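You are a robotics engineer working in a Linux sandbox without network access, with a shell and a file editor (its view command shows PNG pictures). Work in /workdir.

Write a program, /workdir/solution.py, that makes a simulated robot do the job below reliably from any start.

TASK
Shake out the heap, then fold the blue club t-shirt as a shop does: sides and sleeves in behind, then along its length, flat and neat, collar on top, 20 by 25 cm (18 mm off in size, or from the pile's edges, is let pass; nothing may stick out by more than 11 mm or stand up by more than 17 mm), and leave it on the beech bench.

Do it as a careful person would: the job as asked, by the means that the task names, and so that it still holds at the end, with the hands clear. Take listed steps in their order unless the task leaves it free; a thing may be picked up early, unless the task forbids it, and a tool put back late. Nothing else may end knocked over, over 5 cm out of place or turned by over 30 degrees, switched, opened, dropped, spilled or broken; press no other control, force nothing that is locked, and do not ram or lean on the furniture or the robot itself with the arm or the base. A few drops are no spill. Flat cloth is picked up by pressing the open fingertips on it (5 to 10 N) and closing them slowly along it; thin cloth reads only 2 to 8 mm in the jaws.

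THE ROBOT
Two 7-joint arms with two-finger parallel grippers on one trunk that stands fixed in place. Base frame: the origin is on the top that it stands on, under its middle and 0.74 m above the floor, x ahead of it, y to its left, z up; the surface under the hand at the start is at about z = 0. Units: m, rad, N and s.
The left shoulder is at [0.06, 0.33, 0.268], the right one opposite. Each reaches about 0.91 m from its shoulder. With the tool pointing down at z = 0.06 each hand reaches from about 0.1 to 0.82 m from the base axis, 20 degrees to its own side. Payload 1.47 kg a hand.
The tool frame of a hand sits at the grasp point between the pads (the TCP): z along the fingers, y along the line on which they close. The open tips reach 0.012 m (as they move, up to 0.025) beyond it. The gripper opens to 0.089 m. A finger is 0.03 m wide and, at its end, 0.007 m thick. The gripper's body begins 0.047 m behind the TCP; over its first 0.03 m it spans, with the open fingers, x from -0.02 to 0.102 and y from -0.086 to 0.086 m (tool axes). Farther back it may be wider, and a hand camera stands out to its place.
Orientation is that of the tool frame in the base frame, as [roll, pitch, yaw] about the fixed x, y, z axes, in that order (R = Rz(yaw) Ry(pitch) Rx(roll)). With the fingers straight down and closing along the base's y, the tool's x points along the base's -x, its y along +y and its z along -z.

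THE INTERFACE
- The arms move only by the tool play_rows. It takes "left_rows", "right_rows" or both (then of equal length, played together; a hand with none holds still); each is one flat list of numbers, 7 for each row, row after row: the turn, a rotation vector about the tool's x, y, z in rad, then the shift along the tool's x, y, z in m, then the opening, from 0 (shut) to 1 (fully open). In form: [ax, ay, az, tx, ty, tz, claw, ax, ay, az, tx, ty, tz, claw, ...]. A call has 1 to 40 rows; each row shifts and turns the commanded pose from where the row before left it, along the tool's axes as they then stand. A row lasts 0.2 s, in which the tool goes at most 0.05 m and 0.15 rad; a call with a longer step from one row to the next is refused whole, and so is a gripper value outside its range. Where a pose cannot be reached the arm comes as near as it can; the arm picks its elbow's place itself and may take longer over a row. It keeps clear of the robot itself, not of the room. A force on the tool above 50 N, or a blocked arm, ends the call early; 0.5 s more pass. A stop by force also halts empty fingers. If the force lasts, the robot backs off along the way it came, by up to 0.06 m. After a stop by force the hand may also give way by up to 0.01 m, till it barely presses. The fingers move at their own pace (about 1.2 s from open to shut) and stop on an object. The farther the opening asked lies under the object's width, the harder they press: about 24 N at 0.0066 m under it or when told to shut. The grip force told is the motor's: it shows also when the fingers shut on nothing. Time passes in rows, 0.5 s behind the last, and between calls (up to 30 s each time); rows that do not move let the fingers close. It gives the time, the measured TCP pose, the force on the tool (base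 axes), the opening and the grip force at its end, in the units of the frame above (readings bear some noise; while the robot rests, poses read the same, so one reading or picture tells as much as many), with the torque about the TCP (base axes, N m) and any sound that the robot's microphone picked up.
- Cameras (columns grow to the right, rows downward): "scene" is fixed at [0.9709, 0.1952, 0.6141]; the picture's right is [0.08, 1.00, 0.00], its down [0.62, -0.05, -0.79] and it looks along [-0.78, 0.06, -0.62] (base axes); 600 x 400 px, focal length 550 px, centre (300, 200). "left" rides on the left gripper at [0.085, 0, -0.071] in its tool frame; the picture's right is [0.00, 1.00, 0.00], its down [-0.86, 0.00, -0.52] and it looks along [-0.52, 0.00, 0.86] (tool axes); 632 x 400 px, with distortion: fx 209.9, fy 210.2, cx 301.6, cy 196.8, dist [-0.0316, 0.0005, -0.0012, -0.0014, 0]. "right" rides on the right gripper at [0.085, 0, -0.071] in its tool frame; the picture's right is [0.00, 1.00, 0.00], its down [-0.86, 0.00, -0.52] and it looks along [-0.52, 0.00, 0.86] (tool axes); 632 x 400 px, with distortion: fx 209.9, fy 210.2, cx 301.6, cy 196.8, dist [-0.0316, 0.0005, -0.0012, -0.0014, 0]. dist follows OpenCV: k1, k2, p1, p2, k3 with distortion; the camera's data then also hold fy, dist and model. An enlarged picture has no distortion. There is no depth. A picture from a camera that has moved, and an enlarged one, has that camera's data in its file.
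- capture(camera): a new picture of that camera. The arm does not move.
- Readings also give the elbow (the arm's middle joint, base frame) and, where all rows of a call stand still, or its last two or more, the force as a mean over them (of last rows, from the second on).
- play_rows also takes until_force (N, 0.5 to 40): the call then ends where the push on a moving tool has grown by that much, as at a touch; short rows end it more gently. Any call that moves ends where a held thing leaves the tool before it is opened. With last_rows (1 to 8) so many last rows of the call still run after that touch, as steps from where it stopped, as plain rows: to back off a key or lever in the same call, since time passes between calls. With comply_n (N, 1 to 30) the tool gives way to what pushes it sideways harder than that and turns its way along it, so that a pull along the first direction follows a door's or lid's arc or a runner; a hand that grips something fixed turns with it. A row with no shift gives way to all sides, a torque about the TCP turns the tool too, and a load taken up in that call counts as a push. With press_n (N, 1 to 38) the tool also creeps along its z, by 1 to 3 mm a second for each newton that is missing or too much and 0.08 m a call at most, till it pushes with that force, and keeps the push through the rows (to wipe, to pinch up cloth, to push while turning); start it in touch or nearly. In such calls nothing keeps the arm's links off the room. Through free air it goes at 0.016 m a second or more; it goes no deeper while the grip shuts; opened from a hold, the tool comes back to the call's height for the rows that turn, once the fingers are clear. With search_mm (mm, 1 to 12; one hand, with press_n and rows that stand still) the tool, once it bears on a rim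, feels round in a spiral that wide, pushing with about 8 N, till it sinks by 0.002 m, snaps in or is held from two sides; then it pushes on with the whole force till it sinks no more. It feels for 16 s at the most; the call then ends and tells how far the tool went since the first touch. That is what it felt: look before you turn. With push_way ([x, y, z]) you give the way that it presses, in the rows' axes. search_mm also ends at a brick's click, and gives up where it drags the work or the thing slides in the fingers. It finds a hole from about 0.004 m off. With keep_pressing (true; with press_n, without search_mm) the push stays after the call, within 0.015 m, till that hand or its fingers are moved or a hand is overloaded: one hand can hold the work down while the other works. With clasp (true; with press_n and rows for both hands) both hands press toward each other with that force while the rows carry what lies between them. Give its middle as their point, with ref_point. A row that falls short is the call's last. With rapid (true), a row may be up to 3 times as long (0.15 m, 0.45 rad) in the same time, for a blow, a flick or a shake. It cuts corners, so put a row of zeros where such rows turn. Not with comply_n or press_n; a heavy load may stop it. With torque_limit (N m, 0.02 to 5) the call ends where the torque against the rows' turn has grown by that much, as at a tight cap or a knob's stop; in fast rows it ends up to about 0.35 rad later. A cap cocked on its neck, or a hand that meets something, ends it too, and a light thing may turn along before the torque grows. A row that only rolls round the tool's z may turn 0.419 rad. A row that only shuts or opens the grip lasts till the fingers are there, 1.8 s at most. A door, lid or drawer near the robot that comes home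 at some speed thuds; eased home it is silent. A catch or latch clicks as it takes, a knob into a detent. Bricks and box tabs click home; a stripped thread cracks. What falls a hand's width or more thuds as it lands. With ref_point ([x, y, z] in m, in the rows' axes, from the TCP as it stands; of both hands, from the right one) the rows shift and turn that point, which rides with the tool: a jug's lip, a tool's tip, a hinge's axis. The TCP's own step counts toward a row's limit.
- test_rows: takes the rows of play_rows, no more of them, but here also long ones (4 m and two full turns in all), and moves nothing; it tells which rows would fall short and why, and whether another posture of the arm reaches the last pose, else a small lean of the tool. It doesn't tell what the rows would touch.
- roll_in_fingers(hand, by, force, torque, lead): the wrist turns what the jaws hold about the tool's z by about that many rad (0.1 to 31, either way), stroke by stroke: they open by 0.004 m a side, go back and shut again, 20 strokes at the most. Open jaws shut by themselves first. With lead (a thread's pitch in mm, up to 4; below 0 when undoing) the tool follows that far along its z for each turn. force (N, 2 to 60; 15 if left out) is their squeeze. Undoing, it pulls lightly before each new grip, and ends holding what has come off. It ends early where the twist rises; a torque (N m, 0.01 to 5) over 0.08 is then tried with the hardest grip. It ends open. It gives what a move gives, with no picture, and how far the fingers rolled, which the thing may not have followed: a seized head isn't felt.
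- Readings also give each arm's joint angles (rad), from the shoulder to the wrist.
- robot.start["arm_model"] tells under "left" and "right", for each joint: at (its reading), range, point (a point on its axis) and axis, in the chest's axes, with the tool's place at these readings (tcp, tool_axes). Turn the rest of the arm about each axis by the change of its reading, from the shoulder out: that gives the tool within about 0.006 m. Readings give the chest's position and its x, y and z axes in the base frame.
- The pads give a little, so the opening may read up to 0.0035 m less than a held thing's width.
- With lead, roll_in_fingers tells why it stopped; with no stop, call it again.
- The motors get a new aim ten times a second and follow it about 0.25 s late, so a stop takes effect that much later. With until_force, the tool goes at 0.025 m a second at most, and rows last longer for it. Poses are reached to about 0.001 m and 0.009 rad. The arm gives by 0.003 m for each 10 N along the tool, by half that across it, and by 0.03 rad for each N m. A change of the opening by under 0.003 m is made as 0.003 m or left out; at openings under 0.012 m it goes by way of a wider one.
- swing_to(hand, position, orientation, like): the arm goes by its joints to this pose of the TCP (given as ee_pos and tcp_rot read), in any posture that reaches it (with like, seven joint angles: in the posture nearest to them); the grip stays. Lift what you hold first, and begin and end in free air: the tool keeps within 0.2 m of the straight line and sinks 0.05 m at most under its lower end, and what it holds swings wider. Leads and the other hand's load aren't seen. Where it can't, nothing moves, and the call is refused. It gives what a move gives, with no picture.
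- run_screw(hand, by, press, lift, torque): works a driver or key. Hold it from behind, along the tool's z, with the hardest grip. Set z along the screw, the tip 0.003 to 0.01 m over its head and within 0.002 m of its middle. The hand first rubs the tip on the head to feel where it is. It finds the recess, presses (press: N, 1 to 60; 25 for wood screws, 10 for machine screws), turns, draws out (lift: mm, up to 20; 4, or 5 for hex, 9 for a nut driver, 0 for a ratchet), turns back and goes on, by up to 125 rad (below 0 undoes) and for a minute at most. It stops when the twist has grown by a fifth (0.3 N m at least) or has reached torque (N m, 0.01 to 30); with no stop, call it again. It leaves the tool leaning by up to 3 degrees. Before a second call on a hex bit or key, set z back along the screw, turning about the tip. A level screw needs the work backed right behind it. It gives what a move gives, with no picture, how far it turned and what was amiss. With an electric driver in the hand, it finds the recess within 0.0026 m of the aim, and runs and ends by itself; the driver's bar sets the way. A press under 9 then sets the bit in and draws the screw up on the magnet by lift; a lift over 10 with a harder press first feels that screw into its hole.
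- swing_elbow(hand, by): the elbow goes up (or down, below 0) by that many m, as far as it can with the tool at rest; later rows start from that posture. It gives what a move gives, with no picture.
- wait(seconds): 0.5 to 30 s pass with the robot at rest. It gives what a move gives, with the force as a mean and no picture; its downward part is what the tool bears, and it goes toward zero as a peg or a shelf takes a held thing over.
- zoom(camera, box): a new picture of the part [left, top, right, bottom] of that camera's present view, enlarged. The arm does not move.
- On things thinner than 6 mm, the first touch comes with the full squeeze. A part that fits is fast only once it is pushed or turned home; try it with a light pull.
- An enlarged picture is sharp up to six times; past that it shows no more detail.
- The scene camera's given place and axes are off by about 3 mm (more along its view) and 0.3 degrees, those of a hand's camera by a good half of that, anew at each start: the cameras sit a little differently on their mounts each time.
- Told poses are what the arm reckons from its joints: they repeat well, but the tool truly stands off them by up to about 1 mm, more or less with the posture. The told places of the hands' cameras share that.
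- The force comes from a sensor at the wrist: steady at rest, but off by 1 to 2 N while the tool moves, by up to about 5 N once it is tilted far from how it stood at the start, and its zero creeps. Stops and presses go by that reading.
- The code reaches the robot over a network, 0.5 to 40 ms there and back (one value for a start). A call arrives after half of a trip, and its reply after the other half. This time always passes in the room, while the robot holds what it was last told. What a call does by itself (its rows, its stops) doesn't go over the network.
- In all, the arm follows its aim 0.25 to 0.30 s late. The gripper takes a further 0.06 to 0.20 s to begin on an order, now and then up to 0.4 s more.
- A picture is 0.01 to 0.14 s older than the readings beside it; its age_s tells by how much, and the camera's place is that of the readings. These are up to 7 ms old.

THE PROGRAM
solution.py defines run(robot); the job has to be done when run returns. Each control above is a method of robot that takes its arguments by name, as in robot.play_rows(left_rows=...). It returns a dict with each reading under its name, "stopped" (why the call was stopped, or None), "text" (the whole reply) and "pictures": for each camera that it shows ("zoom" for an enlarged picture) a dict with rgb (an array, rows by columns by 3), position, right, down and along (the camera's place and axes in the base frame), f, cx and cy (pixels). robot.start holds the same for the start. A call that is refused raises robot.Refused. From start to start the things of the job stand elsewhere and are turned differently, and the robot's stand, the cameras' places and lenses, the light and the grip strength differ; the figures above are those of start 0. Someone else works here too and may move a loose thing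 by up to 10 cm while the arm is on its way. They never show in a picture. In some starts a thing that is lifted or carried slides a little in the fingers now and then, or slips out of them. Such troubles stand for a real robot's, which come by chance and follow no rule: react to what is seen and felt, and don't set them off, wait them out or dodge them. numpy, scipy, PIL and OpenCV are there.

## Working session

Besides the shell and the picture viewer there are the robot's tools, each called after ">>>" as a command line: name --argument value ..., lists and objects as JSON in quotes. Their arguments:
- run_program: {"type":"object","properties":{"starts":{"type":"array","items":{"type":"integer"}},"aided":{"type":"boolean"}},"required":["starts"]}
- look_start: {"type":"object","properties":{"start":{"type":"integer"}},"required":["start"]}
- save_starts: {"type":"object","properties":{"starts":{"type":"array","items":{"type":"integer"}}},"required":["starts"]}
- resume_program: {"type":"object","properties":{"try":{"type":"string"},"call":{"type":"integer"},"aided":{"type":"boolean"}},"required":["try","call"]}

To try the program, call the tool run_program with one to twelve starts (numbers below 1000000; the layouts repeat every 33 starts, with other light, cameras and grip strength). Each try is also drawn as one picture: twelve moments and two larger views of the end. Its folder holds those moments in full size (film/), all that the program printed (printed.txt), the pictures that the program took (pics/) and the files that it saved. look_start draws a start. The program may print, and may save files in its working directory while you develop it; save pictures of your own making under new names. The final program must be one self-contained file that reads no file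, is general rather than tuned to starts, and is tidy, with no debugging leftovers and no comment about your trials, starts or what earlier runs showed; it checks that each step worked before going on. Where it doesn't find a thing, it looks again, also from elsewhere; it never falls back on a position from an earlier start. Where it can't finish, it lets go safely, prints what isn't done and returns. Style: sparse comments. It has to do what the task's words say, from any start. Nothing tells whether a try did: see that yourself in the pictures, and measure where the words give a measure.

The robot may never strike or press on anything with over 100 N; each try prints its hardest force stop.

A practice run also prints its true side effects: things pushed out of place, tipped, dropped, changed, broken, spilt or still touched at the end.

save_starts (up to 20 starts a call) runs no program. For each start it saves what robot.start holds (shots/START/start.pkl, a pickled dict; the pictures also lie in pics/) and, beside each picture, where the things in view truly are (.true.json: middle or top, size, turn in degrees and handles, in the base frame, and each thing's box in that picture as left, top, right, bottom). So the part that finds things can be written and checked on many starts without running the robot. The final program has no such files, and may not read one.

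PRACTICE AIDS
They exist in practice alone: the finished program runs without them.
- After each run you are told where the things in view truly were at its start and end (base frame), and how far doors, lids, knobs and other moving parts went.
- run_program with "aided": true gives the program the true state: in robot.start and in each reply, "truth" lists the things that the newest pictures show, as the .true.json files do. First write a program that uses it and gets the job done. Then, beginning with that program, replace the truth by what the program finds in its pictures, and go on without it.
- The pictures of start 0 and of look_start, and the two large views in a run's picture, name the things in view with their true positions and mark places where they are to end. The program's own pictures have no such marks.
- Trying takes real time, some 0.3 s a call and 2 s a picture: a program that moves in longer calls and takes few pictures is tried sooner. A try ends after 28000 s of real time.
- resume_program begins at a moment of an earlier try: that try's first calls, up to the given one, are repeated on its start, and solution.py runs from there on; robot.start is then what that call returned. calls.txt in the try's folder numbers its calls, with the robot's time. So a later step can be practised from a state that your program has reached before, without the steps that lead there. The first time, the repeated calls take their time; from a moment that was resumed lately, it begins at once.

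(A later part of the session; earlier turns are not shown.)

```bash
cd /workdir && ls && wc -l src/* && cat build.sh && cat src/a_base.py
```

```text
__pycache__
bexp.sh
build.sh
c1.py
dev.py
exp0.py
exp1.py
exp_cur.py
k1.py
lay.py
lib.py
mkexp.sh
mock.py
mont.py
old
pics
runs
shots
solution.py
src
start0
t_big.py
t_brk.py
t_clear.py
t_exp.py
t_fit.py
t_fit2.py
t_flip.py
t_looks.py
t_map.py
t_map2.py
t_mock.py
t_mock5.py
t_opt.py
t_plan.py
t_rec.py
t_ref.py
t_seq.py
t_site.py
t_sites.py
t_st.py
t_tub.py
   225 src/a_base.py
   302 src/b_see.py
   102 src/b_tee.py
   280 src/c_hold.py
   226 src/c_plan.py
   275 src/d_ops.py
    32 src/e1.py
    84 src/e2.py
    50 src/e3.py
    30 src/e4.py
   131 src/e5.py
   195 src/e_main.py
    37 src/kin.py
    90 src/lib0.py
    31 src/vis0.py
  2090 total
#!/bin/sh
cd /workdir && cat src/a_base.py src/b_see.py src/b_tee.py src/c_plan.py src/c_hold.py src/d_ops.py src/e_main.py > solution.py
import pickle, time  # dev
import itertools
from collections import namedtuple
from functools import lru_cache

import cv2
import numpy as np
from scipy import ndimage
from scipy.spatial.transform import Rotation

HANDS = ("left", "right")
SIDE = {"left": 1, "right": -1}
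SHOULDER = {h: np.array([0.06, 0.33 * s]) for h, s in SIDE.items()}
SHOULDER_Z = 0.268
TIP = 0.025          # shut fingertips beyond the TCP
ARM = 0.625          # longest comfortable span from shoulder to wrist
WRIST_TURN = 2.85    # most yaw of a hand from its arm's heading
CLEAR_Z = 0.16       # fingertip height for travel
UP = np.array([0.0, 0.0, 1.0])
LOG, T0 = open("log.txt", "a"), time.time()  # dev
def note(*a): print(f"[{time.time() - T0:.0f}]", *[np.round(x, 3).tolist() if isinstance(x, (np.ndarray, float)) else x for x in a], file=LOG, flush=True)  # dev


class Trouble(Exception):
    """A step went wrong in a way that a fresh look may mend."""


class Stuck(Exception):
    """The job cannot go on."""


def norm(v):
    return np.linalg.norm(v, axis=-1)


def col(v):
    return np.asarray(v, float)[..., None]


def unit(v):
    return v / col(norm(v) + 1e-12)


def heading(v):
    return np.arctan2(v[..., 1], v[..., 0])


def way(angle):
    return np.stack([np.cos(angle), np.sin(angle)], -1)


def perp(v):
    return np.stack([-v[..., 1], v[..., 0]], -1)


def dot(a, b):
    return (a * b).sum(-1)


def wrap(angle):
    return (angle + np.pi) % (2 * np.pi) - np.pi


def over(value, limit):
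    return np.maximum(value - limit, 0)


def pose(xy, z, yaw, lean=(0, 0), claw=0.0):
    """Fingertips at xy, z; the camera on the side that yaw points to; the fingers swung toward lean."""
    parts = np.asarray(xy, float), col(z), col(yaw), np.asarray(lean, float), col(claw)
    shape = np.broadcast_shapes(*(p.shape[:-1] for p in parts))
    return np.concatenate([np.broadcast_to(p, shape + p.shape[-1:]) for p in parts], -1)


def lifted(p, z=None, claw=None):
    return np.array([*p[:2], p[2] if z is None else z, *p[3:6], p[6] if claw is None else claw])


def tool(p):
    turn = Rotation.from_rotvec([p[5], -p[4], 0]) * Rotation.from_rotvec(UP * p[3])
    axes = turn.as_matrix() * [1, -1, -1]
    return p[:3] - TIP * axes[:, 2], axes


@lru_cache(None)
def easy_tilts(z):
    """For each centimetre of reach, the least outward tilt at which an arm is neither stretched nor cramped."""
    tilts = np.array(sorted(np.arange(-0.8, 1.21, 0.02), key=abs))
    reach = col(np.arange(100) / 100) - 0.272 * np.sin(tilts) - 0.076 * np.cos(tilts)
    height = z + 0.272 * np.cos(tilts) - 0.076 * np.sin(tilts) - SHOULDER_Z
    return tilts[np.argmin(over(np.hypot(reach, height), ARM - 0.015) + over(0.26, reach), 1)]


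def airborne(hand, xy, z, yaw=0.0):
    out = xy - SHOULDER[hand]
    tilt = np.interp(100 * norm(out), np.arange(100), easy_tilts(round(float(z), 2)))
    return pose(xy, z, yaw, unit(out) * col(tilt))


def other(hand):
    return HANDS[hand == "left"]


class Arms:
    def __init__(self, robot):
        self.robot = robot
        self.state = robot.start
        self.claw = {h: min(self.gap(h) / 0.089, 1.0) for h in HANDS}

    def gap(self, hand):
        return self.state[hand + "_finger_gap"]

    def force(self, hand):
        return np.array(self.state[hand + "_force"])

    def joints(self, hand):
        return np.array(self.state[hand + "_joint angles"])

    def frame(self, hand):
        return (np.array(self.state[hand + "_ee_pos"]),
                Rotation.from_euler("xyz", self.state[hand + "_tcp_rot"]).as_matrix())

    def pose(self, hand):
        tcp, axes = self.frame(hand)
        tip, along = tcp + TIP * axes[:, 2], axes[:, 2]
        lean = unit(along[:2]) * np.arccos(np.clip(-along[2], -1, 1))
        yaw = heading(Rotation.from_rotvec([-lean[1], lean[0], 0]).apply(axes[:, 0]))
        rough = heading(tip[:2] - SHOULDER[hand]) + SIDE[hand] * self.joints(hand)[6]
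        return pose(tip[:2], tip[2], rough + wrap(yaw - rough), lean, self.claw[hand])

    def rows(self, hand, path):
        tcp, axes = self.frame(hand)
        rows = []
        for p in path:
            to, turned = tool(p)
            rows += [*Rotation.from_matrix(axes.T @ turned).as_rotvec(), *(axes.T @ (to - tcp)), p[6]]
            tcp, axes = to, turned
        return [float(v) for v in rows]

    def play(self, paths, **options):
        """Plays one pose a row; tells why the call stopped early, if it did."""
        count = len(next(iter(paths.values())))
        for first in range(0, count, 40):
            part = {h: path[first:first + 40] for h, path in paths.items()}
            self.state = self.robot.play_rows(**{h + "_rows": self.rows(h, p) for h, p in part.items()}, **options)
            self.claw.update({h: p[-1][6] for h, p in part.items()})
            note("   play", self.state["clock"], count, options, *[x for h in paths for x in (h[0], self.pose(h)[:3], self.gap(h), self.force(h), self.joints(h).round(1), round(self.state[h + '_elbow'][0], 2))], self.state["stopped"] or "")  # dev
            if "out of reach" in self.state["text"]:
                note("   !!", [l for l in self.state["text"].split("\n") if "out of reach" in l])  # dev
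                if any(norm(self.pose(h)[:3] - p[-1][:3]) > 0.012 or abs(self.pose(h)[3] - p[-1][3]) > 0.2
                       for h, p in part.items()):
                    raise Trouble("a hand fell short")
            if self.state["stopped"]:
                if "until_force" not in options or "limit" in self.state["stopped"] or "blocked" in self.state["stopped"]:
                    raise Trouble(self.state["stopped"])
                return self.state["stopped"]

    def paths(self, ways, step, turn):
        """Cuts equally many waypoints for each hand into rows."""
        points = {h: [self.pose(h), *w] for h, w in ways.items()}
        paths = {h: [] for h in ways}
        for i in range(len(next(iter(ways.values())))):
            legs = {h: p[i + 1] - p[i] for h, p in points.items()}
            count = max(max(norm(d[:3]) / step, (abs(d[3]) + norm(d[4:6])) / turn) for d in legs.values())
            count = max(1, int(np.ceil(count)))
            for h, leg in legs.items():
                paths[h] += [lifted(points[h][i] + leg * k / count, claw=points[h][i + 1][6])
                             for k in range(1, count + 1)]
        return paths

    def move(self, ways, step=0.045, **options):
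        if step > 0.045:
            return self.play(self.paths(ways, step, 0.3), rapid=True, **options)
        return self.play(self.paths(ways, step, 0.13), **options)

    def can(self, ways):
        paths = self.paths(ways, 0.15, 0.7)
        try:
            reply = self.robot.test_rows(**{h + "_rows": self.rows(h, p) for h, p in paths.items()})
        except self.robot.Refused as refusal:
            note("   test refused", str(refusal))  # dev
            return False
        if "fall short" in reply["text"]: note("   test:", reply["text"])  # dev
        return "would fall short" not in reply["text"]

    def swing(self, hand, p):
        """Goes by the joints, ending with the elbow over the arm's own line; False if the robot refuses."""
        now, joints = self.pose(hand), self.joints(hand)
        if norm(now[:3] - p[:3]) < 0.004 and norm(now[3:6] - p[3:6]) < 0.03 and abs(joints[2]) < 0.5:
            return True
        tcp, axes = tool(p)
        out = heading(p[:2] - SHOULDER[hand])
        like = np.array([-SIDE[hand] * out, -0.3, 0, 1.9, 0, 1.3, SIDE[hand] * (p[3] - out)])
        try:
            self.state = self.robot.swing_to(hand=hand, position=tcp.tolist(), like=like.tolist(),
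                                             orientation=Rotation.from_matrix(axes).as_euler("xyz").tolist())
        except self.robot.Refused as refusal:
            note("   swing refused", hand, p, str(refusal))  # dev
            return False
        note("   swing", self.state["clock"], hand[0], self.pose(hand), self.joints(hand).round(1), self.state["stopped"] or "")  # dev
        if self.state["stopped"]:
            raise Trouble(self.state["stopped"])
        return True

    def travel(self, goals):
        """Takes the hands through free air to their goals, whichever can go first."""
        waiting = [h for h, p in goals.items() if not self.swing(h, p)]
        if waiting and (len(waiting) == len(goals) or not self.swing(waiting[0], goals[waiting[0]])):
            return False
        claws = {h: [lifted(self.pose(h), claw=p[6])] for h, p in goals.items() if abs(p[6] - self.claw[h]) > 0.05}
        if claws:
            self.play(claws)
        return True

    def open_hands(self):
        self.state = self.robot.play_rows(**{h + "_rows": [0, 0, 0, 0, 0, 0, 0.5] for h in HANDS})
        self.claw = dict.fromkeys(HANDS, 0.5)

    def picture(self, camera):
        reply = self.robot.capture(camera=camera)
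        if "truth" in reply: self.truth = reply["truth"]  # dev
        return reply["pictures"][camera]

    def zoom(self, camera, box):
        return self.robot.zoom(camera=camera, box=[int(v) for v in box])["pictures"]["zoom"]
```

```bash
cd /workdir && cat src/b_see.py
```

```text
WORLD = (-0.3, -0.9), (0.95, 0.9)
TUB, TUB_Z = np.array([0.296, 0.226]), 0.085
WIDTH, LENGTH = 0.2, 0.25
Corner = namedtuple("Corner", "xy out turn")


def project(pic, points):
    d = points - pic["position"]
    depth = np.maximum(d @ pic["along"], 1e-3)
    x, y = d @ pic["right"] / depth, d @ pic["down"] / depth
    if "dist" in pic:
        k1, k2, p1, p2, _ = pic["dist"]
        r2 = np.minimum(x * x + y * y, 6.0)
        k = 1 + k1 * r2 + k2 * r2 * r2
        x, y = x * k + 2 * p1 * x * y + p2 * (r2 + 2 * x * x), y * k + p1 * (r2 + 2 * y * y) + 2 * p2 * x * y
    return np.stack([pic["f"] * x + pic["cx"], pic.get("fy", pic["f"]) * y + pic["cy"]], -1)


class Grid:
    """Square cells on the bench's plane; rows run along x, columns along y."""

    def __init__(self, low, high, cell):
        self.low, self.cell = np.array(low, float), cell
        self.shape = tuple(np.ceil((np.array(high) - self.low) / cell).astype(int))

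    def points(self):
        return self.xy(np.moveaxis(np.indices(self.shape, np.float32), 0, -1))

    def xy(self, index):
        return self.low + index * self.cell

    def index(self, xy):
        return (xy - self.low) / self.cell

    def at(self, field, xy):
        i = np.rint(self.index(xy)).astype(int)
        return field[np.clip(i[..., 0], 0, self.shape[0] - 1), np.clip(i[..., 1], 0, self.shape[1] - 1)]

    def pixels(self, pic, z=0.0):
        xy = self.points()
        return (project(pic, np.dstack([xy, np.full(self.shape, z)])) - 0.5).astype(np.float32)

    def depth(self, mask):
        """Signed distance into the mask."""
        return (ndimage.distance_transform_edt(mask) - ndimage.distance_transform_edt(~mask)) * self.cell


def sample(image, pixels):
    return cv2.remap(image, pixels[..., 0], pixels[..., 1], cv2.INTER_LINEAR)


def disc(radius):
    return cv2.getStructuringElement(cv2.MORPH_ELLIPSE, (2 * radius + 1, 2 * radius + 1))


def morph(mask, operation, radius):
    return cv2.morphologyEx(mask.astype(np.uint8), operation, disc(radius)) > 0


def largest(mask):
    labels, count = ndimage.label(mask)
    return labels == 1 + np.argmax(np.bincount(labels.ravel())[1:]) if count else mask


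def logs(rgb, blur):
    return np.log(cv2.GaussianBlur(rgb.astype(np.float32), (0, 0), blur) + 4)


def blueness(rgb, blur=0.8):
    light = logs(rgb, blur)
    return light[..., 2] - light[..., 0]


def past_fingers(pic):
    """Where a hand's camera sees past its own open gripper."""
    mask = np.ones(pic["rgb"].shape[:2], np.uint8)
    outline = [(0, 400), (0, 385), (110, 315), (195, 222), (228, 222), (235, 275), (195, 342), (412, 342),
               (370, 275), (375, 222), (408, 222), (490, 315), (632, 385), (632, 400)]
    cv2.fillPoly(mask, [np.array(outline)], 0)
    return mask


def find_tub(pics, allowed, known=None):
    """Fits the tub's bright rim round a pale inside: (match, middle, turn), and the match at the known place."""
    grid = Grid(*WORLD, 0.004) if known is None else Grid(known[0] - 0.34, known[0] + 0.34, 0.004)
    rim, pale, count = (np.zeros(grid.shape, np.float32) for _ in range(3))
    for pic in pics:
        pixels = grid.pixels(pic, TUB_Z)
        seen = sample(past_fingers(pic), pixels) > 0
        light = logs(pic["rgb"], 0.7)[..., 2]
        ridge = np.clip(light - cv2.morphologyEx(light, cv2.MORPH_OPEN, disc(3)), 0, 0.15) / 0.15
        blue = sample(blueness(pic["rgb"], 2), pixels)
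        wood = np.percentile(blue[seen], 30) if seen.any() else 0
        rim += seen * sample(ridge, pixels)
        pale += seen * (blue > wood + 0.2) * (blue < wood + 0.8)
        count += seen
    rim, pale = cv2.GaussianBlur(rim / np.maximum(count, 1), (0, 0), 0.8), pale / np.maximum(count, 1)
    offsets = (np.moveaxis(np.indices((111, 111)), 0, -1) - 55) * grid.cell
    best, stayed, possible = (-np.inf, None, None), 0, allowed(grid.points())
    for turn in np.radians(np.arange(0, 180, 2)):
        out = beyond_tub(offsets, turn)
        line, inside, round_it = np.exp(-(out / 0.003) ** 2), out < -0.04, (out > 0.01) & (out < 0.025)
        score = possible * (cv2.filter2D(rim, -1, line / line.sum() - round_it / round_it.sum())
                            + 0.3 * cv2.filter2D(pale, -1, inside / inside.sum() - round_it / round_it.sum()))
        i = np.unravel_index(np.argmax(score), score.shape)
        if score[i] > best[0]:
            best = score[i], grid.xy(np.array(i)), turn
        if known is not None and abs(np.sin(turn - known[1])) < 0.05:
            stayed = max(stayed, score[norm(grid.points() - known[0]) < 0.01].max())
    return best, stayed


def beyond_tub(offsets, turn):
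    return (np.abs(offsets @ np.array([way(turn), perp(way(turn))]).T) - TUB / 2).max(-1)


def surfaces(pic, grid, shirt):
    """Where a picture shows the bench's wood or the shirt, the floor's redder wood, and other things."""
    pixels = grid.pixels(pic)
    light = sample(logs(pic["rgb"], 1.2), pixels)
    seen = (sample(past_fingers(pic), pixels) > 0) & (light[..., 0] > np.log(30))
    rg, gb = light[..., 0] - light[..., 1], light[..., 1] - light[..., 2]
    blue, outside = seen & (rg + gb < -0.15), -grid.depth(shirt)
    ring = seen & (outside > 0.02) & (outside < 0.12) & (gb > 0.15)
    if ring.sum() < 100:
        return np.zeros((3, *grid.shape), bool)
    ring &= gb > 0.7 * np.percentile(gb[ring], 80)
    tint = gb - np.median(gb[ring])
    red = rg - 0.5 * gb
    red = cv2.GaussianBlur(red - np.median(red[ring]), (0, 0), 1.2)
    wood = seen & (tint > -0.13) & (tint < 0.2) & (red < 0.04) & (red > -0.08)
    floor = seen & (tint > -0.1) & (tint < 0.3) & (red >= 0.04) & (red < 0.25)
    return np.array([wood | blue, morph(floor, cv2.MORPH_OPEN, 2), seen & ~wood & ~floor & ~blue])


def blue_cells(pic, grid):
    pixels = grid.pixels(pic, 0.004)
    return (sample(blueness(pic["rgb"]), pixels) > 0.15) & (sample(past_fingers(pic), pixels) > 0)


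class Bench:
    """A map of the bench: where cloth may lie, and what the hands must keep off."""

    def __init__(self, pics, earlier=None):
        grid = self.grid = Grid(*WORLD, 0.005)
        xy = grid.points()
        self.shirt = largest(morph(sum(blue_cells(pic, grid) for pic in pics) >= 2, cv2.MORPH_OPEN, 1))
        if self.shirt.sum() * grid.cell ** 2 < 0.006:
            raise Trouble("the shirt is not in view")
        votes = np.array([surfaces(pic, grid, self.shirt) for pic in pics])
        hull = cv2.convexHull(np.argwhere(self.open_top(votes))[:, ::-1].astype(np.int32))
        self.top = earlier.top if earlier else cv2.fillConvexPoly(np.zeros(grid.shape, np.uint8), hull, 1) > 0
        self.top_field, self.shunned = grid.depth(self.top), earlier.shunned if earlier else []
        (match, *place), _ = find_tub(pics, self.holds_tub)
        note("TUB", match, place[0], np.degrees(place[1]))  # dev
        self.tub, self.tub_home = place if match > 0.17 else None, earlier and earlier.tub_home
        self.body = (norm(xy) < 0.06) | (norm(xy - SHOULDER["left"]) < 0.07) | (norm(xy - SHOULDER["right"]) < 0.07)
        taken = self.body.copy()
        if self.tub:
            taken |= beyond_tub(xy - place[0], place[1]) < 0.004
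            for vote, pic in zip(votes, pics):
                ray = (pic["position"][:2] - xy) / pic["position"][2]
                vote &= np.min([beyond_tub(xy + z * ray - place[0], place[1]) for z in (0, TUB_Z / 2, TUB_Z)], 0) > 0.006
        free = self.open_top(votes)
        void = morph(~free & votes[:, :2].any((0, 1)), cv2.MORPH_OPEN, 7)
        self.free, self.solid = free & self.top & ~taken, morph(~free & ~void, cv2.MORPH_OPEN, 2) | taken
        self.wall_field = grid.depth(~morph(self.solid & ~self.top, cv2.MORPH_OPEN, 8))
        self.room_field, self.air_field = grid.depth(self.free), grid.depth(~self.solid)

    def open_top(self, votes):
        wood, floor, other = votes.sum(0)
        free = morph((2 * wood > other) & (wood > floor), cv2.MORPH_CLOSE, 2) | self.shirt
        labels, _ = ndimage.label(morph(free, cv2.MORPH_OPEN, 5))
        return labels == 1 + np.bincount(labels[self.shirt], minlength=2)[1:].argmax()

    def holds_tub(self, xy):
        return self.grid.at(self.top_field, xy) > 0.08

    def tub_places(self):
        """Where the tub could be slid to in a straight line without meeting anything."""
        middle, turn = self.tub
        xy = self.grid.points()
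        clear = (self.free | (beyond_tub(xy - middle, turn) < 0.08)) & self.top & ~self.shirt & ~self.body
        offsets = (np.moveaxis(np.indices((91, 91)), 0, -1) - 45) * self.grid.cell
        fits = cv2.erode(clear.astype(np.uint8), (beyond_tub(offsets, turn) < 0.005).astype(np.uint8), borderValue=0) > 0
        places = xy[::3, ::3][fits[::3, ::3]]
        fits |= norm(xy - middle) < 0.04
        return places[self.grid.at(fits, middle + np.linspace(0, 1, 20)[:, None, None] * (places - middle)).all(0)]

    def tub_moved(self, pics):
        if self.tub is None:
            return False
        (match, middle, _), stayed = find_tub(pics, self.holds_tub, self.tub)
        note("  tub check", match, stayed, middle - self.tub[0])  # dev
        return match > 0.2 and stayed < 0.65 * match

    def room(self, xy):
        return self.grid.at(self.room_field, xy)

    def air(self, xy):
        return self.grid.at(self.air_field, xy)

    def wall(self, xy):
        return self.grid.at(self.wall_field, xy)


def hem_middle(pic, hem, toward):
    """The middle of the folded strip's end, sought near hem; None if that does not show."""
    along, across = np.arange(-0.11, 0.07, 0.001), np.arange(-0.16, 0.16, 0.001)
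    xy = hem + along[:, None, None] * toward + col(across) * perp(toward)
    pixels = project(pic, np.dstack([xy, np.full(xy.shape[:2], 0.005)])) - 0.5
    cloth = largest(sample(blueness(pic["rgb"]), pixels.astype(np.float32)) > 0.15)
    end = int(np.percentile(cloth[:, np.abs(across) < 0.06].sum(0), 30))
    if not 45 < end < len(along) - 5:
        return None
    sides = across[cloth[end - 40:end - 10].mean(0) > 0.5]
    note("  hem", along[end], sides[[0, -1]] if len(sides) else None)  # dev
    if 170 < len(sides) < 250:
        return hem + along[end] * toward + sides.mean() * perp(toward)


class Shape:
    """The shirt as seen from above: its mask, and its outline anticlockwise in steps of STEP."""
    STEP = 0.002

    def __init__(self, whole, tiles, z=0.004):
        coarse = Grid(*WORLD, 0.004)
        xy = coarse.points()[self.find(whole, coarse)]
        grid = self.grid = Grid(xy.min(0) - 0.03, xy.max(0) + 0.03, 0.0005)
        total = sample(whole["rgb"], grid.pixels(whole, z)).astype(np.float32) * 1e-3
        weight = np.full(grid.shape, 1e-3, np.float32)
        for tile in tiles:
            pixels = grid.pixels(tile, z)
            rows, cols = tile["rgb"].shape[:2]
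            inside = np.minimum(np.minimum(pixels[..., 0], cols - 1 - pixels[..., 0]),
                                np.minimum(pixels[..., 1], rows - 1 - pixels[..., 1]))
            share = np.clip((inside - 2) / 20, 0, 1)
            total += sample(tile["rgb"], pixels) * share[..., None]
            weight += share
        self.rgb = total / weight[..., None]
        self.blue = blueness(self.rgb, 1.5)
        level = np.percentile(self.blue, 90) * 0.5 + np.percentile(self.blue, 10) * 0.5
        mask = largest(morph(morph(self.blue > level, cv2.MORPH_OPEN, 2), cv2.MORPH_CLOSE, 8))
        self.mask = ndimage.binary_fill_holes(mask)
        self.area = self.mask.sum() * grid.cell ** 2
        self.middle = grid.xy(np.array(ndimage.center_of_mass(self.mask)))
        self.depth_field = grid.depth(self.mask)
        ring = cv2.findContours(self.mask.astype(np.uint8), cv2.RETR_EXTERNAL, cv2.CHAIN_APPROX_NONE)[0][0]
        ring = ndimage.gaussian_filter1d(grid.xy(ring[:, 0, ::-1]), 3, axis=0, mode="wrap")
        if dot(perp(ring), np.roll(ring, -1, 0)).sum() < 0:
            ring = ring[::-1]
        self.outline = resample(ring, self.STEP)
        self.out = outward(self.outline, 3)
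        self.corners = self.find_corners()
        xy, inside = grid.points()[::8, ::8], self.depth_field[::8, ::8] > 0.004
        light = logs(self.rgb, 1.5)
        tint = light[::8, ::8] - np.median(light[self.mask], 0)
        self.cells = xy[::2, ::2][inside[::2, ::2]]
        self.orange = xy[inside & (tint[..., 0] > 0.35) & (tint[..., 2] < 0.02)]
        self.white = xy[inside & (tint[..., 0] > 0.5) & (tint[..., 2] > 0.1)]

    @staticmethod
    def find(pic, grid):
        mask = largest(morph(blue_cells(pic, grid), cv2.MORPH_OPEN, 1))
        if mask.sum() * grid.cell ** 2 < 0.006:
            raise Trouble("the shirt is not in view")
        return mask

    def depth(self, xy):
        return self.grid.at(self.depth_field, xy)

    def find_corners(self, reach=0.03, least=0.6):
        k = int(reach / self.STEP)
        before = unit(self.outline - np.roll(self.outline, k, 0))
        after = unit(np.roll(self.outline, -k, 0) - self.outline)
        turn = wrap(heading(after) - heading(before))
        peaks = np.flatnonzero((turn >= min(least, turn.max())) & (turn == ndimage.maximum_filter1d(turn, k + 1, mode="wrap")))
        return [Corner(self.outline[i], unit(before[i] - after[i]), turn[i]) for i in peaks]


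class Box:
    """The rectangle that a folded shirt fills, with up toward the collar, and how neatly it does."""

    def __init__(self, shape, up):
        turn = heading(up)
        for slack in (0.6, 0.2, 0.1):
            off = wrap(4 * (heading(shape.out) - turn)) / 4
            turn += np.average(off, weights=np.exp(-(off / slack) ** 2))
        self.up, self.right = way(turn), -perp(way(turn))
        own, out = (v @ np.array([self.right, self.up]).T for v in (shape.outline, shape.out))
        edges = [s * own[s * out[:, k] > min(0.8, 0.9 * (s * out[:, k]).max()), k] for k in (0, 1) for s in (-1, 1)]
        left, right, low, high = (np.percentile(e, 60) for e in edges)
        self.size = np.array([left + right, low + high])
        self.middle = (right - left) / 2 * self.right + (high - low) / 2 * self.up
        self.outline = own - [(right - left) / 2, (high - low) / 2]
        self.proud = np.r_[-self.outline.min(0), self.outline.max(0)] - np.tile(self.size / 2, 2)
        self.filled = shape.area / self.size.prod()

    def at(self, u, v):
        return self.middle + u * self.right + v * self.up
```

```bash
cd /workdir && cat src/c_plan.py
```

```text
LINK_RADII = np.array([0.075, 0.075, 0.075, 0.05, 0.05, 0.06, 0.06, 0.055, 0.06])
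ELBOW_BACK = -0.08   # an elbow farther back may meet a wall


def arm_points(hand, p):
    """Points along an arm whose hand is at p, the elbow third, and the span from its shoulder to its wrist."""
    shoulder, tip, tilt = np.r_[SHOULDER[hand], SHOULDER_Z], p[..., :3], col(norm(p[..., 4:6]))
    back = np.concatenate([-unit(p[..., 4:6]) * np.sin(tilt), np.cos(tilt)], -1)
    top = tip + 0.272 * back
    out = unit((top - shoulder) * [1, 1, 0])
    wrist = top - 0.076 * unit(out - col(dot(out, back)) * back)
    span = norm(wrist - shoulder)
    rise = np.arcsin(unit(wrist - shoulder)[..., 2]) + np.arccos(np.clip((span ** 2 - 0.0344) / (0.596 * span), -1, 1))
    elbow = shoulder + 0.298 * (col(np.cos(rise)) * out + col(np.sin(rise)) * UP)
    points = ([shoulder + (elbow - shoulder) * t for t in (0.4, 0.7)] + [elbow + (wrist - elbow) * t for t in (0, 0.35, 0.7, 1)]
              + [tip + back * t for t in (0.29, 0.19, 0.1)])
    return np.stack(points, -2), span


def strain(bench, poses):
    """How far the hands at these poses lack reach or room, in metres."""
    total, arms = 0, []
    for hand, p in poses.items():
        points, span = arm_points(hand, p)
        xy, flat = p[..., :2], points[..., :2]
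        reach = 1.5 * over(span, ARM) + 0.4 * over(0.275, span) + over(0.2, span)
        body = over(0.12, norm(flat).min(-1)) + over(0.21, norm(flat - SHOULDER[other(hand)]).min(-1))
        body = body + 2 * over(0.17, norm(xy - SHOULDER[hand]))
        walls = over(0.12, bench.wall(xy)) + 3 * over(ELBOW_BACK + 0.02, flat[..., 2, 0])
        low = 2 * over(0.08, bench.air(xy - 0.09 * p[..., 4:6])) + 2 * over(0.035, bench.room(xy))
        total = total + reach + body + walls + (p[..., 2] < 0.06) * low
        arms.append(points.astype(np.float32))
    if len(arms) == 2:
        gap = (norm(arms[0][..., None, :] - arms[1][..., None, :, :]) - LINK_RADII - col(LINK_RADII)).min((-1, -2))
        total = total + 0.5 * over(0.015, gap) + 1.5 * over(-0.005, gap)
    return total


def upright(bench, spots, dislike=0.012):
    """Poses at (xy, z, ridge) for each hand, leaning only along the ridge so that both fingers are level; their strain."""
    tilts = np.array([0, 0.2, -0.2, 0.4, -0.4])
    poses, cost = {}, 0
    for axis, (hand, (xy, z, ridge)) in enumerate(spots.items()):
        tilt = tilts.reshape([-1 if k == axis else 1 for k in range(1 + np.ndim(xy))])
        poses[hand] = pose(xy, z, heading(ridge), col(tilt) * ridge)
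        cost = cost + dislike * np.abs(tilt)
    cost = cost + strain(bench, poses)
    rest = cost.shape[2:]
    best = (*np.unravel_index(cost.reshape(-1, *rest).argmin(0), cost.shape[:2]), *np.indices(rest))
    return {h: np.broadcast_to(p, (*cost.shape, 7))[best] for h, p in poses.items()}, cost[best]


def bite(p):
    """The shift that brings the lower corners of leaning fingers to where their middles were."""
    return np.r_[0.011 * unit(p[4:6]), np.zeros(5)]


def pinch_strain(bench, left, right, ridge):
    return upright(bench, {"left": (left, 0, ridge), "right": (right, 0, ridge)})[1]


HAND_OUTLINE = np.array([(0.12, 0.025), (0.12, -0.025), (0.06, 0), (0.035, 0.075), (0.035, -0.075), (0, 0.075),
                         (0, -0.075), (-0.03, 0.07), (-0.03, -0.07), (-0.04, 0.03), (-0.04, -0.03)])
HAND_SPINE = np.array([(0, -0.05), (0, -0.025), (0, 0), (0, 0.025), (0, 0.05), (0.03, 0), (0.06, 0), (0.09, 0)])
NUDGES = np.array([r * way(k * np.pi / 4) for r in (0, 0.05, 0.1) for k in range(8 if r else 1)])


def on_hand(p, points):
    return p[:2] - 0.09 * p[4:6] + points @ np.array([way(p[3]), perp(way(p[3]))])


def knock(bench, p):
    """How much too near the gripper or its camera comes to a wall, a shoulder or something on the bench."""
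    outline = on_hand(p, HAND_OUTLINE)
    shoulders = max(over(0.08, norm(outline - xy)).max() for xy in SHOULDER.values())
    return (over(0.025, bench.wall(outline)).max() + (p[2] < 0.3) * shoulders
            + (p[2] < 0.06) * over(0.008, bench.air(outline)).max())


def hands_apart(p, q):
    return norm(on_hand(p, HAND_SPINE)[:, None] - on_hand(q, HAND_SPINE)).min() - 0.07


def elbow_clear(hand, points):
    between = np.linspace(points[:-1], points[1:], 8)
    return arm_points(hand, between)[0][..., 2, 0].min() > ELBOW_BACK


def hovers(bench, poses):
    """Poses in free air about over those given, from which the arms can swing freely."""
    choices, cost = {}, 0
    for axis, (hand, p) in enumerate(poses.items()):
        xy = p[:2] + NUDGES
        above = airborne(hand, xy, max(p[2], CLEAR_Z), p[3]) + np.r_[np.zeros(6), p[6]]
        own = (0.05 * norm(NUDGES) + over(0.17, bench.wall(xy)) + over(0.25, norm(xy - SHOULDER[other(hand)]))
               + 0.3 * over(0.06, bench.air(xy)) + [2 * knock(bench, q) for q in above])
        choices[hand], cost = np.expand_dims(above, 1 - axis), cost + np.expand_dims(own, 1 - axis)
    cost = cost + 2 * strain(bench, choices)
    if len(choices) == 2:
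        cost = cost + 0.5 * over(0.32, norm(choices["left"][..., :2] - choices["right"][..., :2]))
    best = np.unravel_index(cost.argmin(), cost.shape)
    return {h: np.broadcast_to(p, (*cost.shape, 7))[best] for h, p in choices.items()}


def turn_wrists(bench, ways):
    """The ways again, with each hand at a half turn that keeps its wrist in range and its camera clear; best first."""
    options = {}
    for hand, points in ways.items():
        options[hand] = []
        for half in range(-4, 5):
            turned = np.array(points) + [0, 0, 0, half * np.pi, 0, 0, 0]
            out = heading(turned[:, :2] - SHOULDER[hand])
            twist = np.abs(turned[:, 3] - out)
            turned[:, 3] = np.clip(turned[:, 3], out - WRIST_TURN, out + WRIST_TURN)
            worst = max(knock(bench, p) for p in turned)
            if twist[0] <= WRIST_TURN and worst < 0.012 and elbow_clear(hand, turned):
                cost = 3 * worst + 0.04 * over(twist.max(), WRIST_TURN) + 0.004 * over(twist.max(), 1.6)
                options[hand].append((cost, list(turned)))
    found = []
    for choice in itertools.product(*options.values()):
        costs, points = zip(*choice)
        gap = min(map(hands_apart, *points)) if len(points) == 2 else 1
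        if gap > 0.012:
            found.append((sum(costs) + 0.3 * over(0.09, gap), dict(zip(ways, points))))
    return [ways for _, ways in sorted(found, key=lambda f: f[0])]


WORK_SPOT = np.array([0.45, 0.0])
Place = namedtuple("Place", "cost middle trail across")


def placed(place, across, behind):
    return place.middle + across * place.across + behind * place.trail


class Places:
    """Every place and turn at which cloth might be laid, to be costed all at once."""

    def __init__(self, bench, sides):
        self.bench = bench
        xy = Grid((0.1, -0.6), (0.75, 0.65), 0.015).points().reshape(-1, 2)
        xy = xy[bench.room(xy) > 0.02]
        trails = way(np.radians(np.arange(0, 360, 6)))
        i, j, k = np.indices((len(xy), len(trails), len(sides))).reshape(3, -1)
        self.middle, self.trail = xy[i], trails[j]
        self.across = perp(self.trail) * col(sides)[k]
        self.cost = 0.02 * norm(placed(self, 0, 0.14) - WORK_SPOT)

    def need_reach(self, hand, across, behind):
        xy = placed(self, across, behind)
        reach = norm(xy - SHOULDER[hand])
        self.cost += over(reach, 0.73) + over(0.27, reach) + over(0.035, self.bench.room(xy))

    def need_room(self, points):
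        for across, behind, weight in points:
            room = self.bench.room(placed(self, across, behind))
            self.cost += weight * (over(0.012, room) + 0.03 * over(0.05, room))

    def need_path(self, offsets, path):
        for behind, z in path:
            self.cost += strain(self.bench, {h: airborne(h, placed(self, a, behind), z) for h, a in offsets.items()})

    def keep(self, count):
        chosen = np.argsort(self.cost)[:count]
        self.middle, self.trail, self.across, self.cost = (
            v[chosen] for v in (self.middle, self.trail, self.across, self.cost))

    def ranked(self, count):
        """The cheapest places, each well apart from those before it."""
        cost, found = self.cost.copy(), []
        for _ in range(count):
            i = np.argmin(cost)
            found.append(Place(self.cost[i], self.middle[i], self.trail[i], self.across[i]))
            cost[(norm(self.middle - self.middle[i]) < 0.025) & (dot(self.trail, self.trail[i]) > 0.98)] = np.inf
        return [place for place in found if place.cost < found[0].cost + 0.08]


def trailing(drop, drag=0.08):
    """The hands' way, as (behind their last place, height), that lays hanging cloth out behind them."""
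    return [(drop + drag + 0.02, drop + 0.03), (drop + 0.4 * drag - 0.12, drop - 0.12), (0.04, 0.035), (0, 0.014)]


CONE = 0.55
CONE_PATH = trailing(CONE, 0.06)


def plan_cone(bench, hand, takers):
    """Where one hand should trail the hanging shirt out, so that one of the takers reaches its head, the other hand its tail."""
    places = Places(bench, [1])
    places.need_reach(hand, 0, 0)
    places.keep(50000)
    places.need_room([(a, b, 1) for a, b in ((0, 0.13), (0.06, 0.25), (-0.06, 0.25), (0.08, 0.42), (-0.08, 0.42), (0, CONE))])
    places.keep(15000)
    places.need_path({hand: 0}, CONE_PATH)
    places.keep(3000)
    ends = [placed(places, 0, 0), placed(places, 0, CONE - 0.03)]
    places.cost += np.min([pinch_strain(bench, *ends[::SIDE[h]], places.trail) for h in takers], 0)
    return places.ranked(3)


def plan_lay(bench, hold):
    """Places for laying down what two hands hold, cheapest first."""
    places = Places(bench, hold.sides)
    offsets = {h: SIDE[h] * hold.span / 2 for h in HANDS}
    for hand, across in offsets.items():
        places.need_reach(hand, across, 0)
    places.keep(25000)
    places.need_room(hold.cloth)
    places.keep(8000)
    places.need_path(offsets, hold.path)
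    places.keep(2500)
    hold.look_ahead(places)
    return places.ranked(5)


def plan_tub(bench, goals):
    """Ways for one hand to slide the tub by its wall to each goal, as (strain, hand, first pose, last pose)."""
    middle, turn = bench.tub
    for hand, k, aside in itertools.product(HANDS, range(4), (-0.05, 0, 0.05)):
        out = way(turn + k * np.pi / 2)
        wall = TUB[k % 2] / 2 * out + aside * perp(out)
        first, last = (pose(xy + wall, TUB_Z - 0.024, heading(perp(out))) for xy in (middle, goals))
        cost = sum(strain(bench, {hand: first + (last - first) * t}) for t in (0, 0.5, 1))
        yield cost + 0.1 * abs(aside), hand, first, last
```

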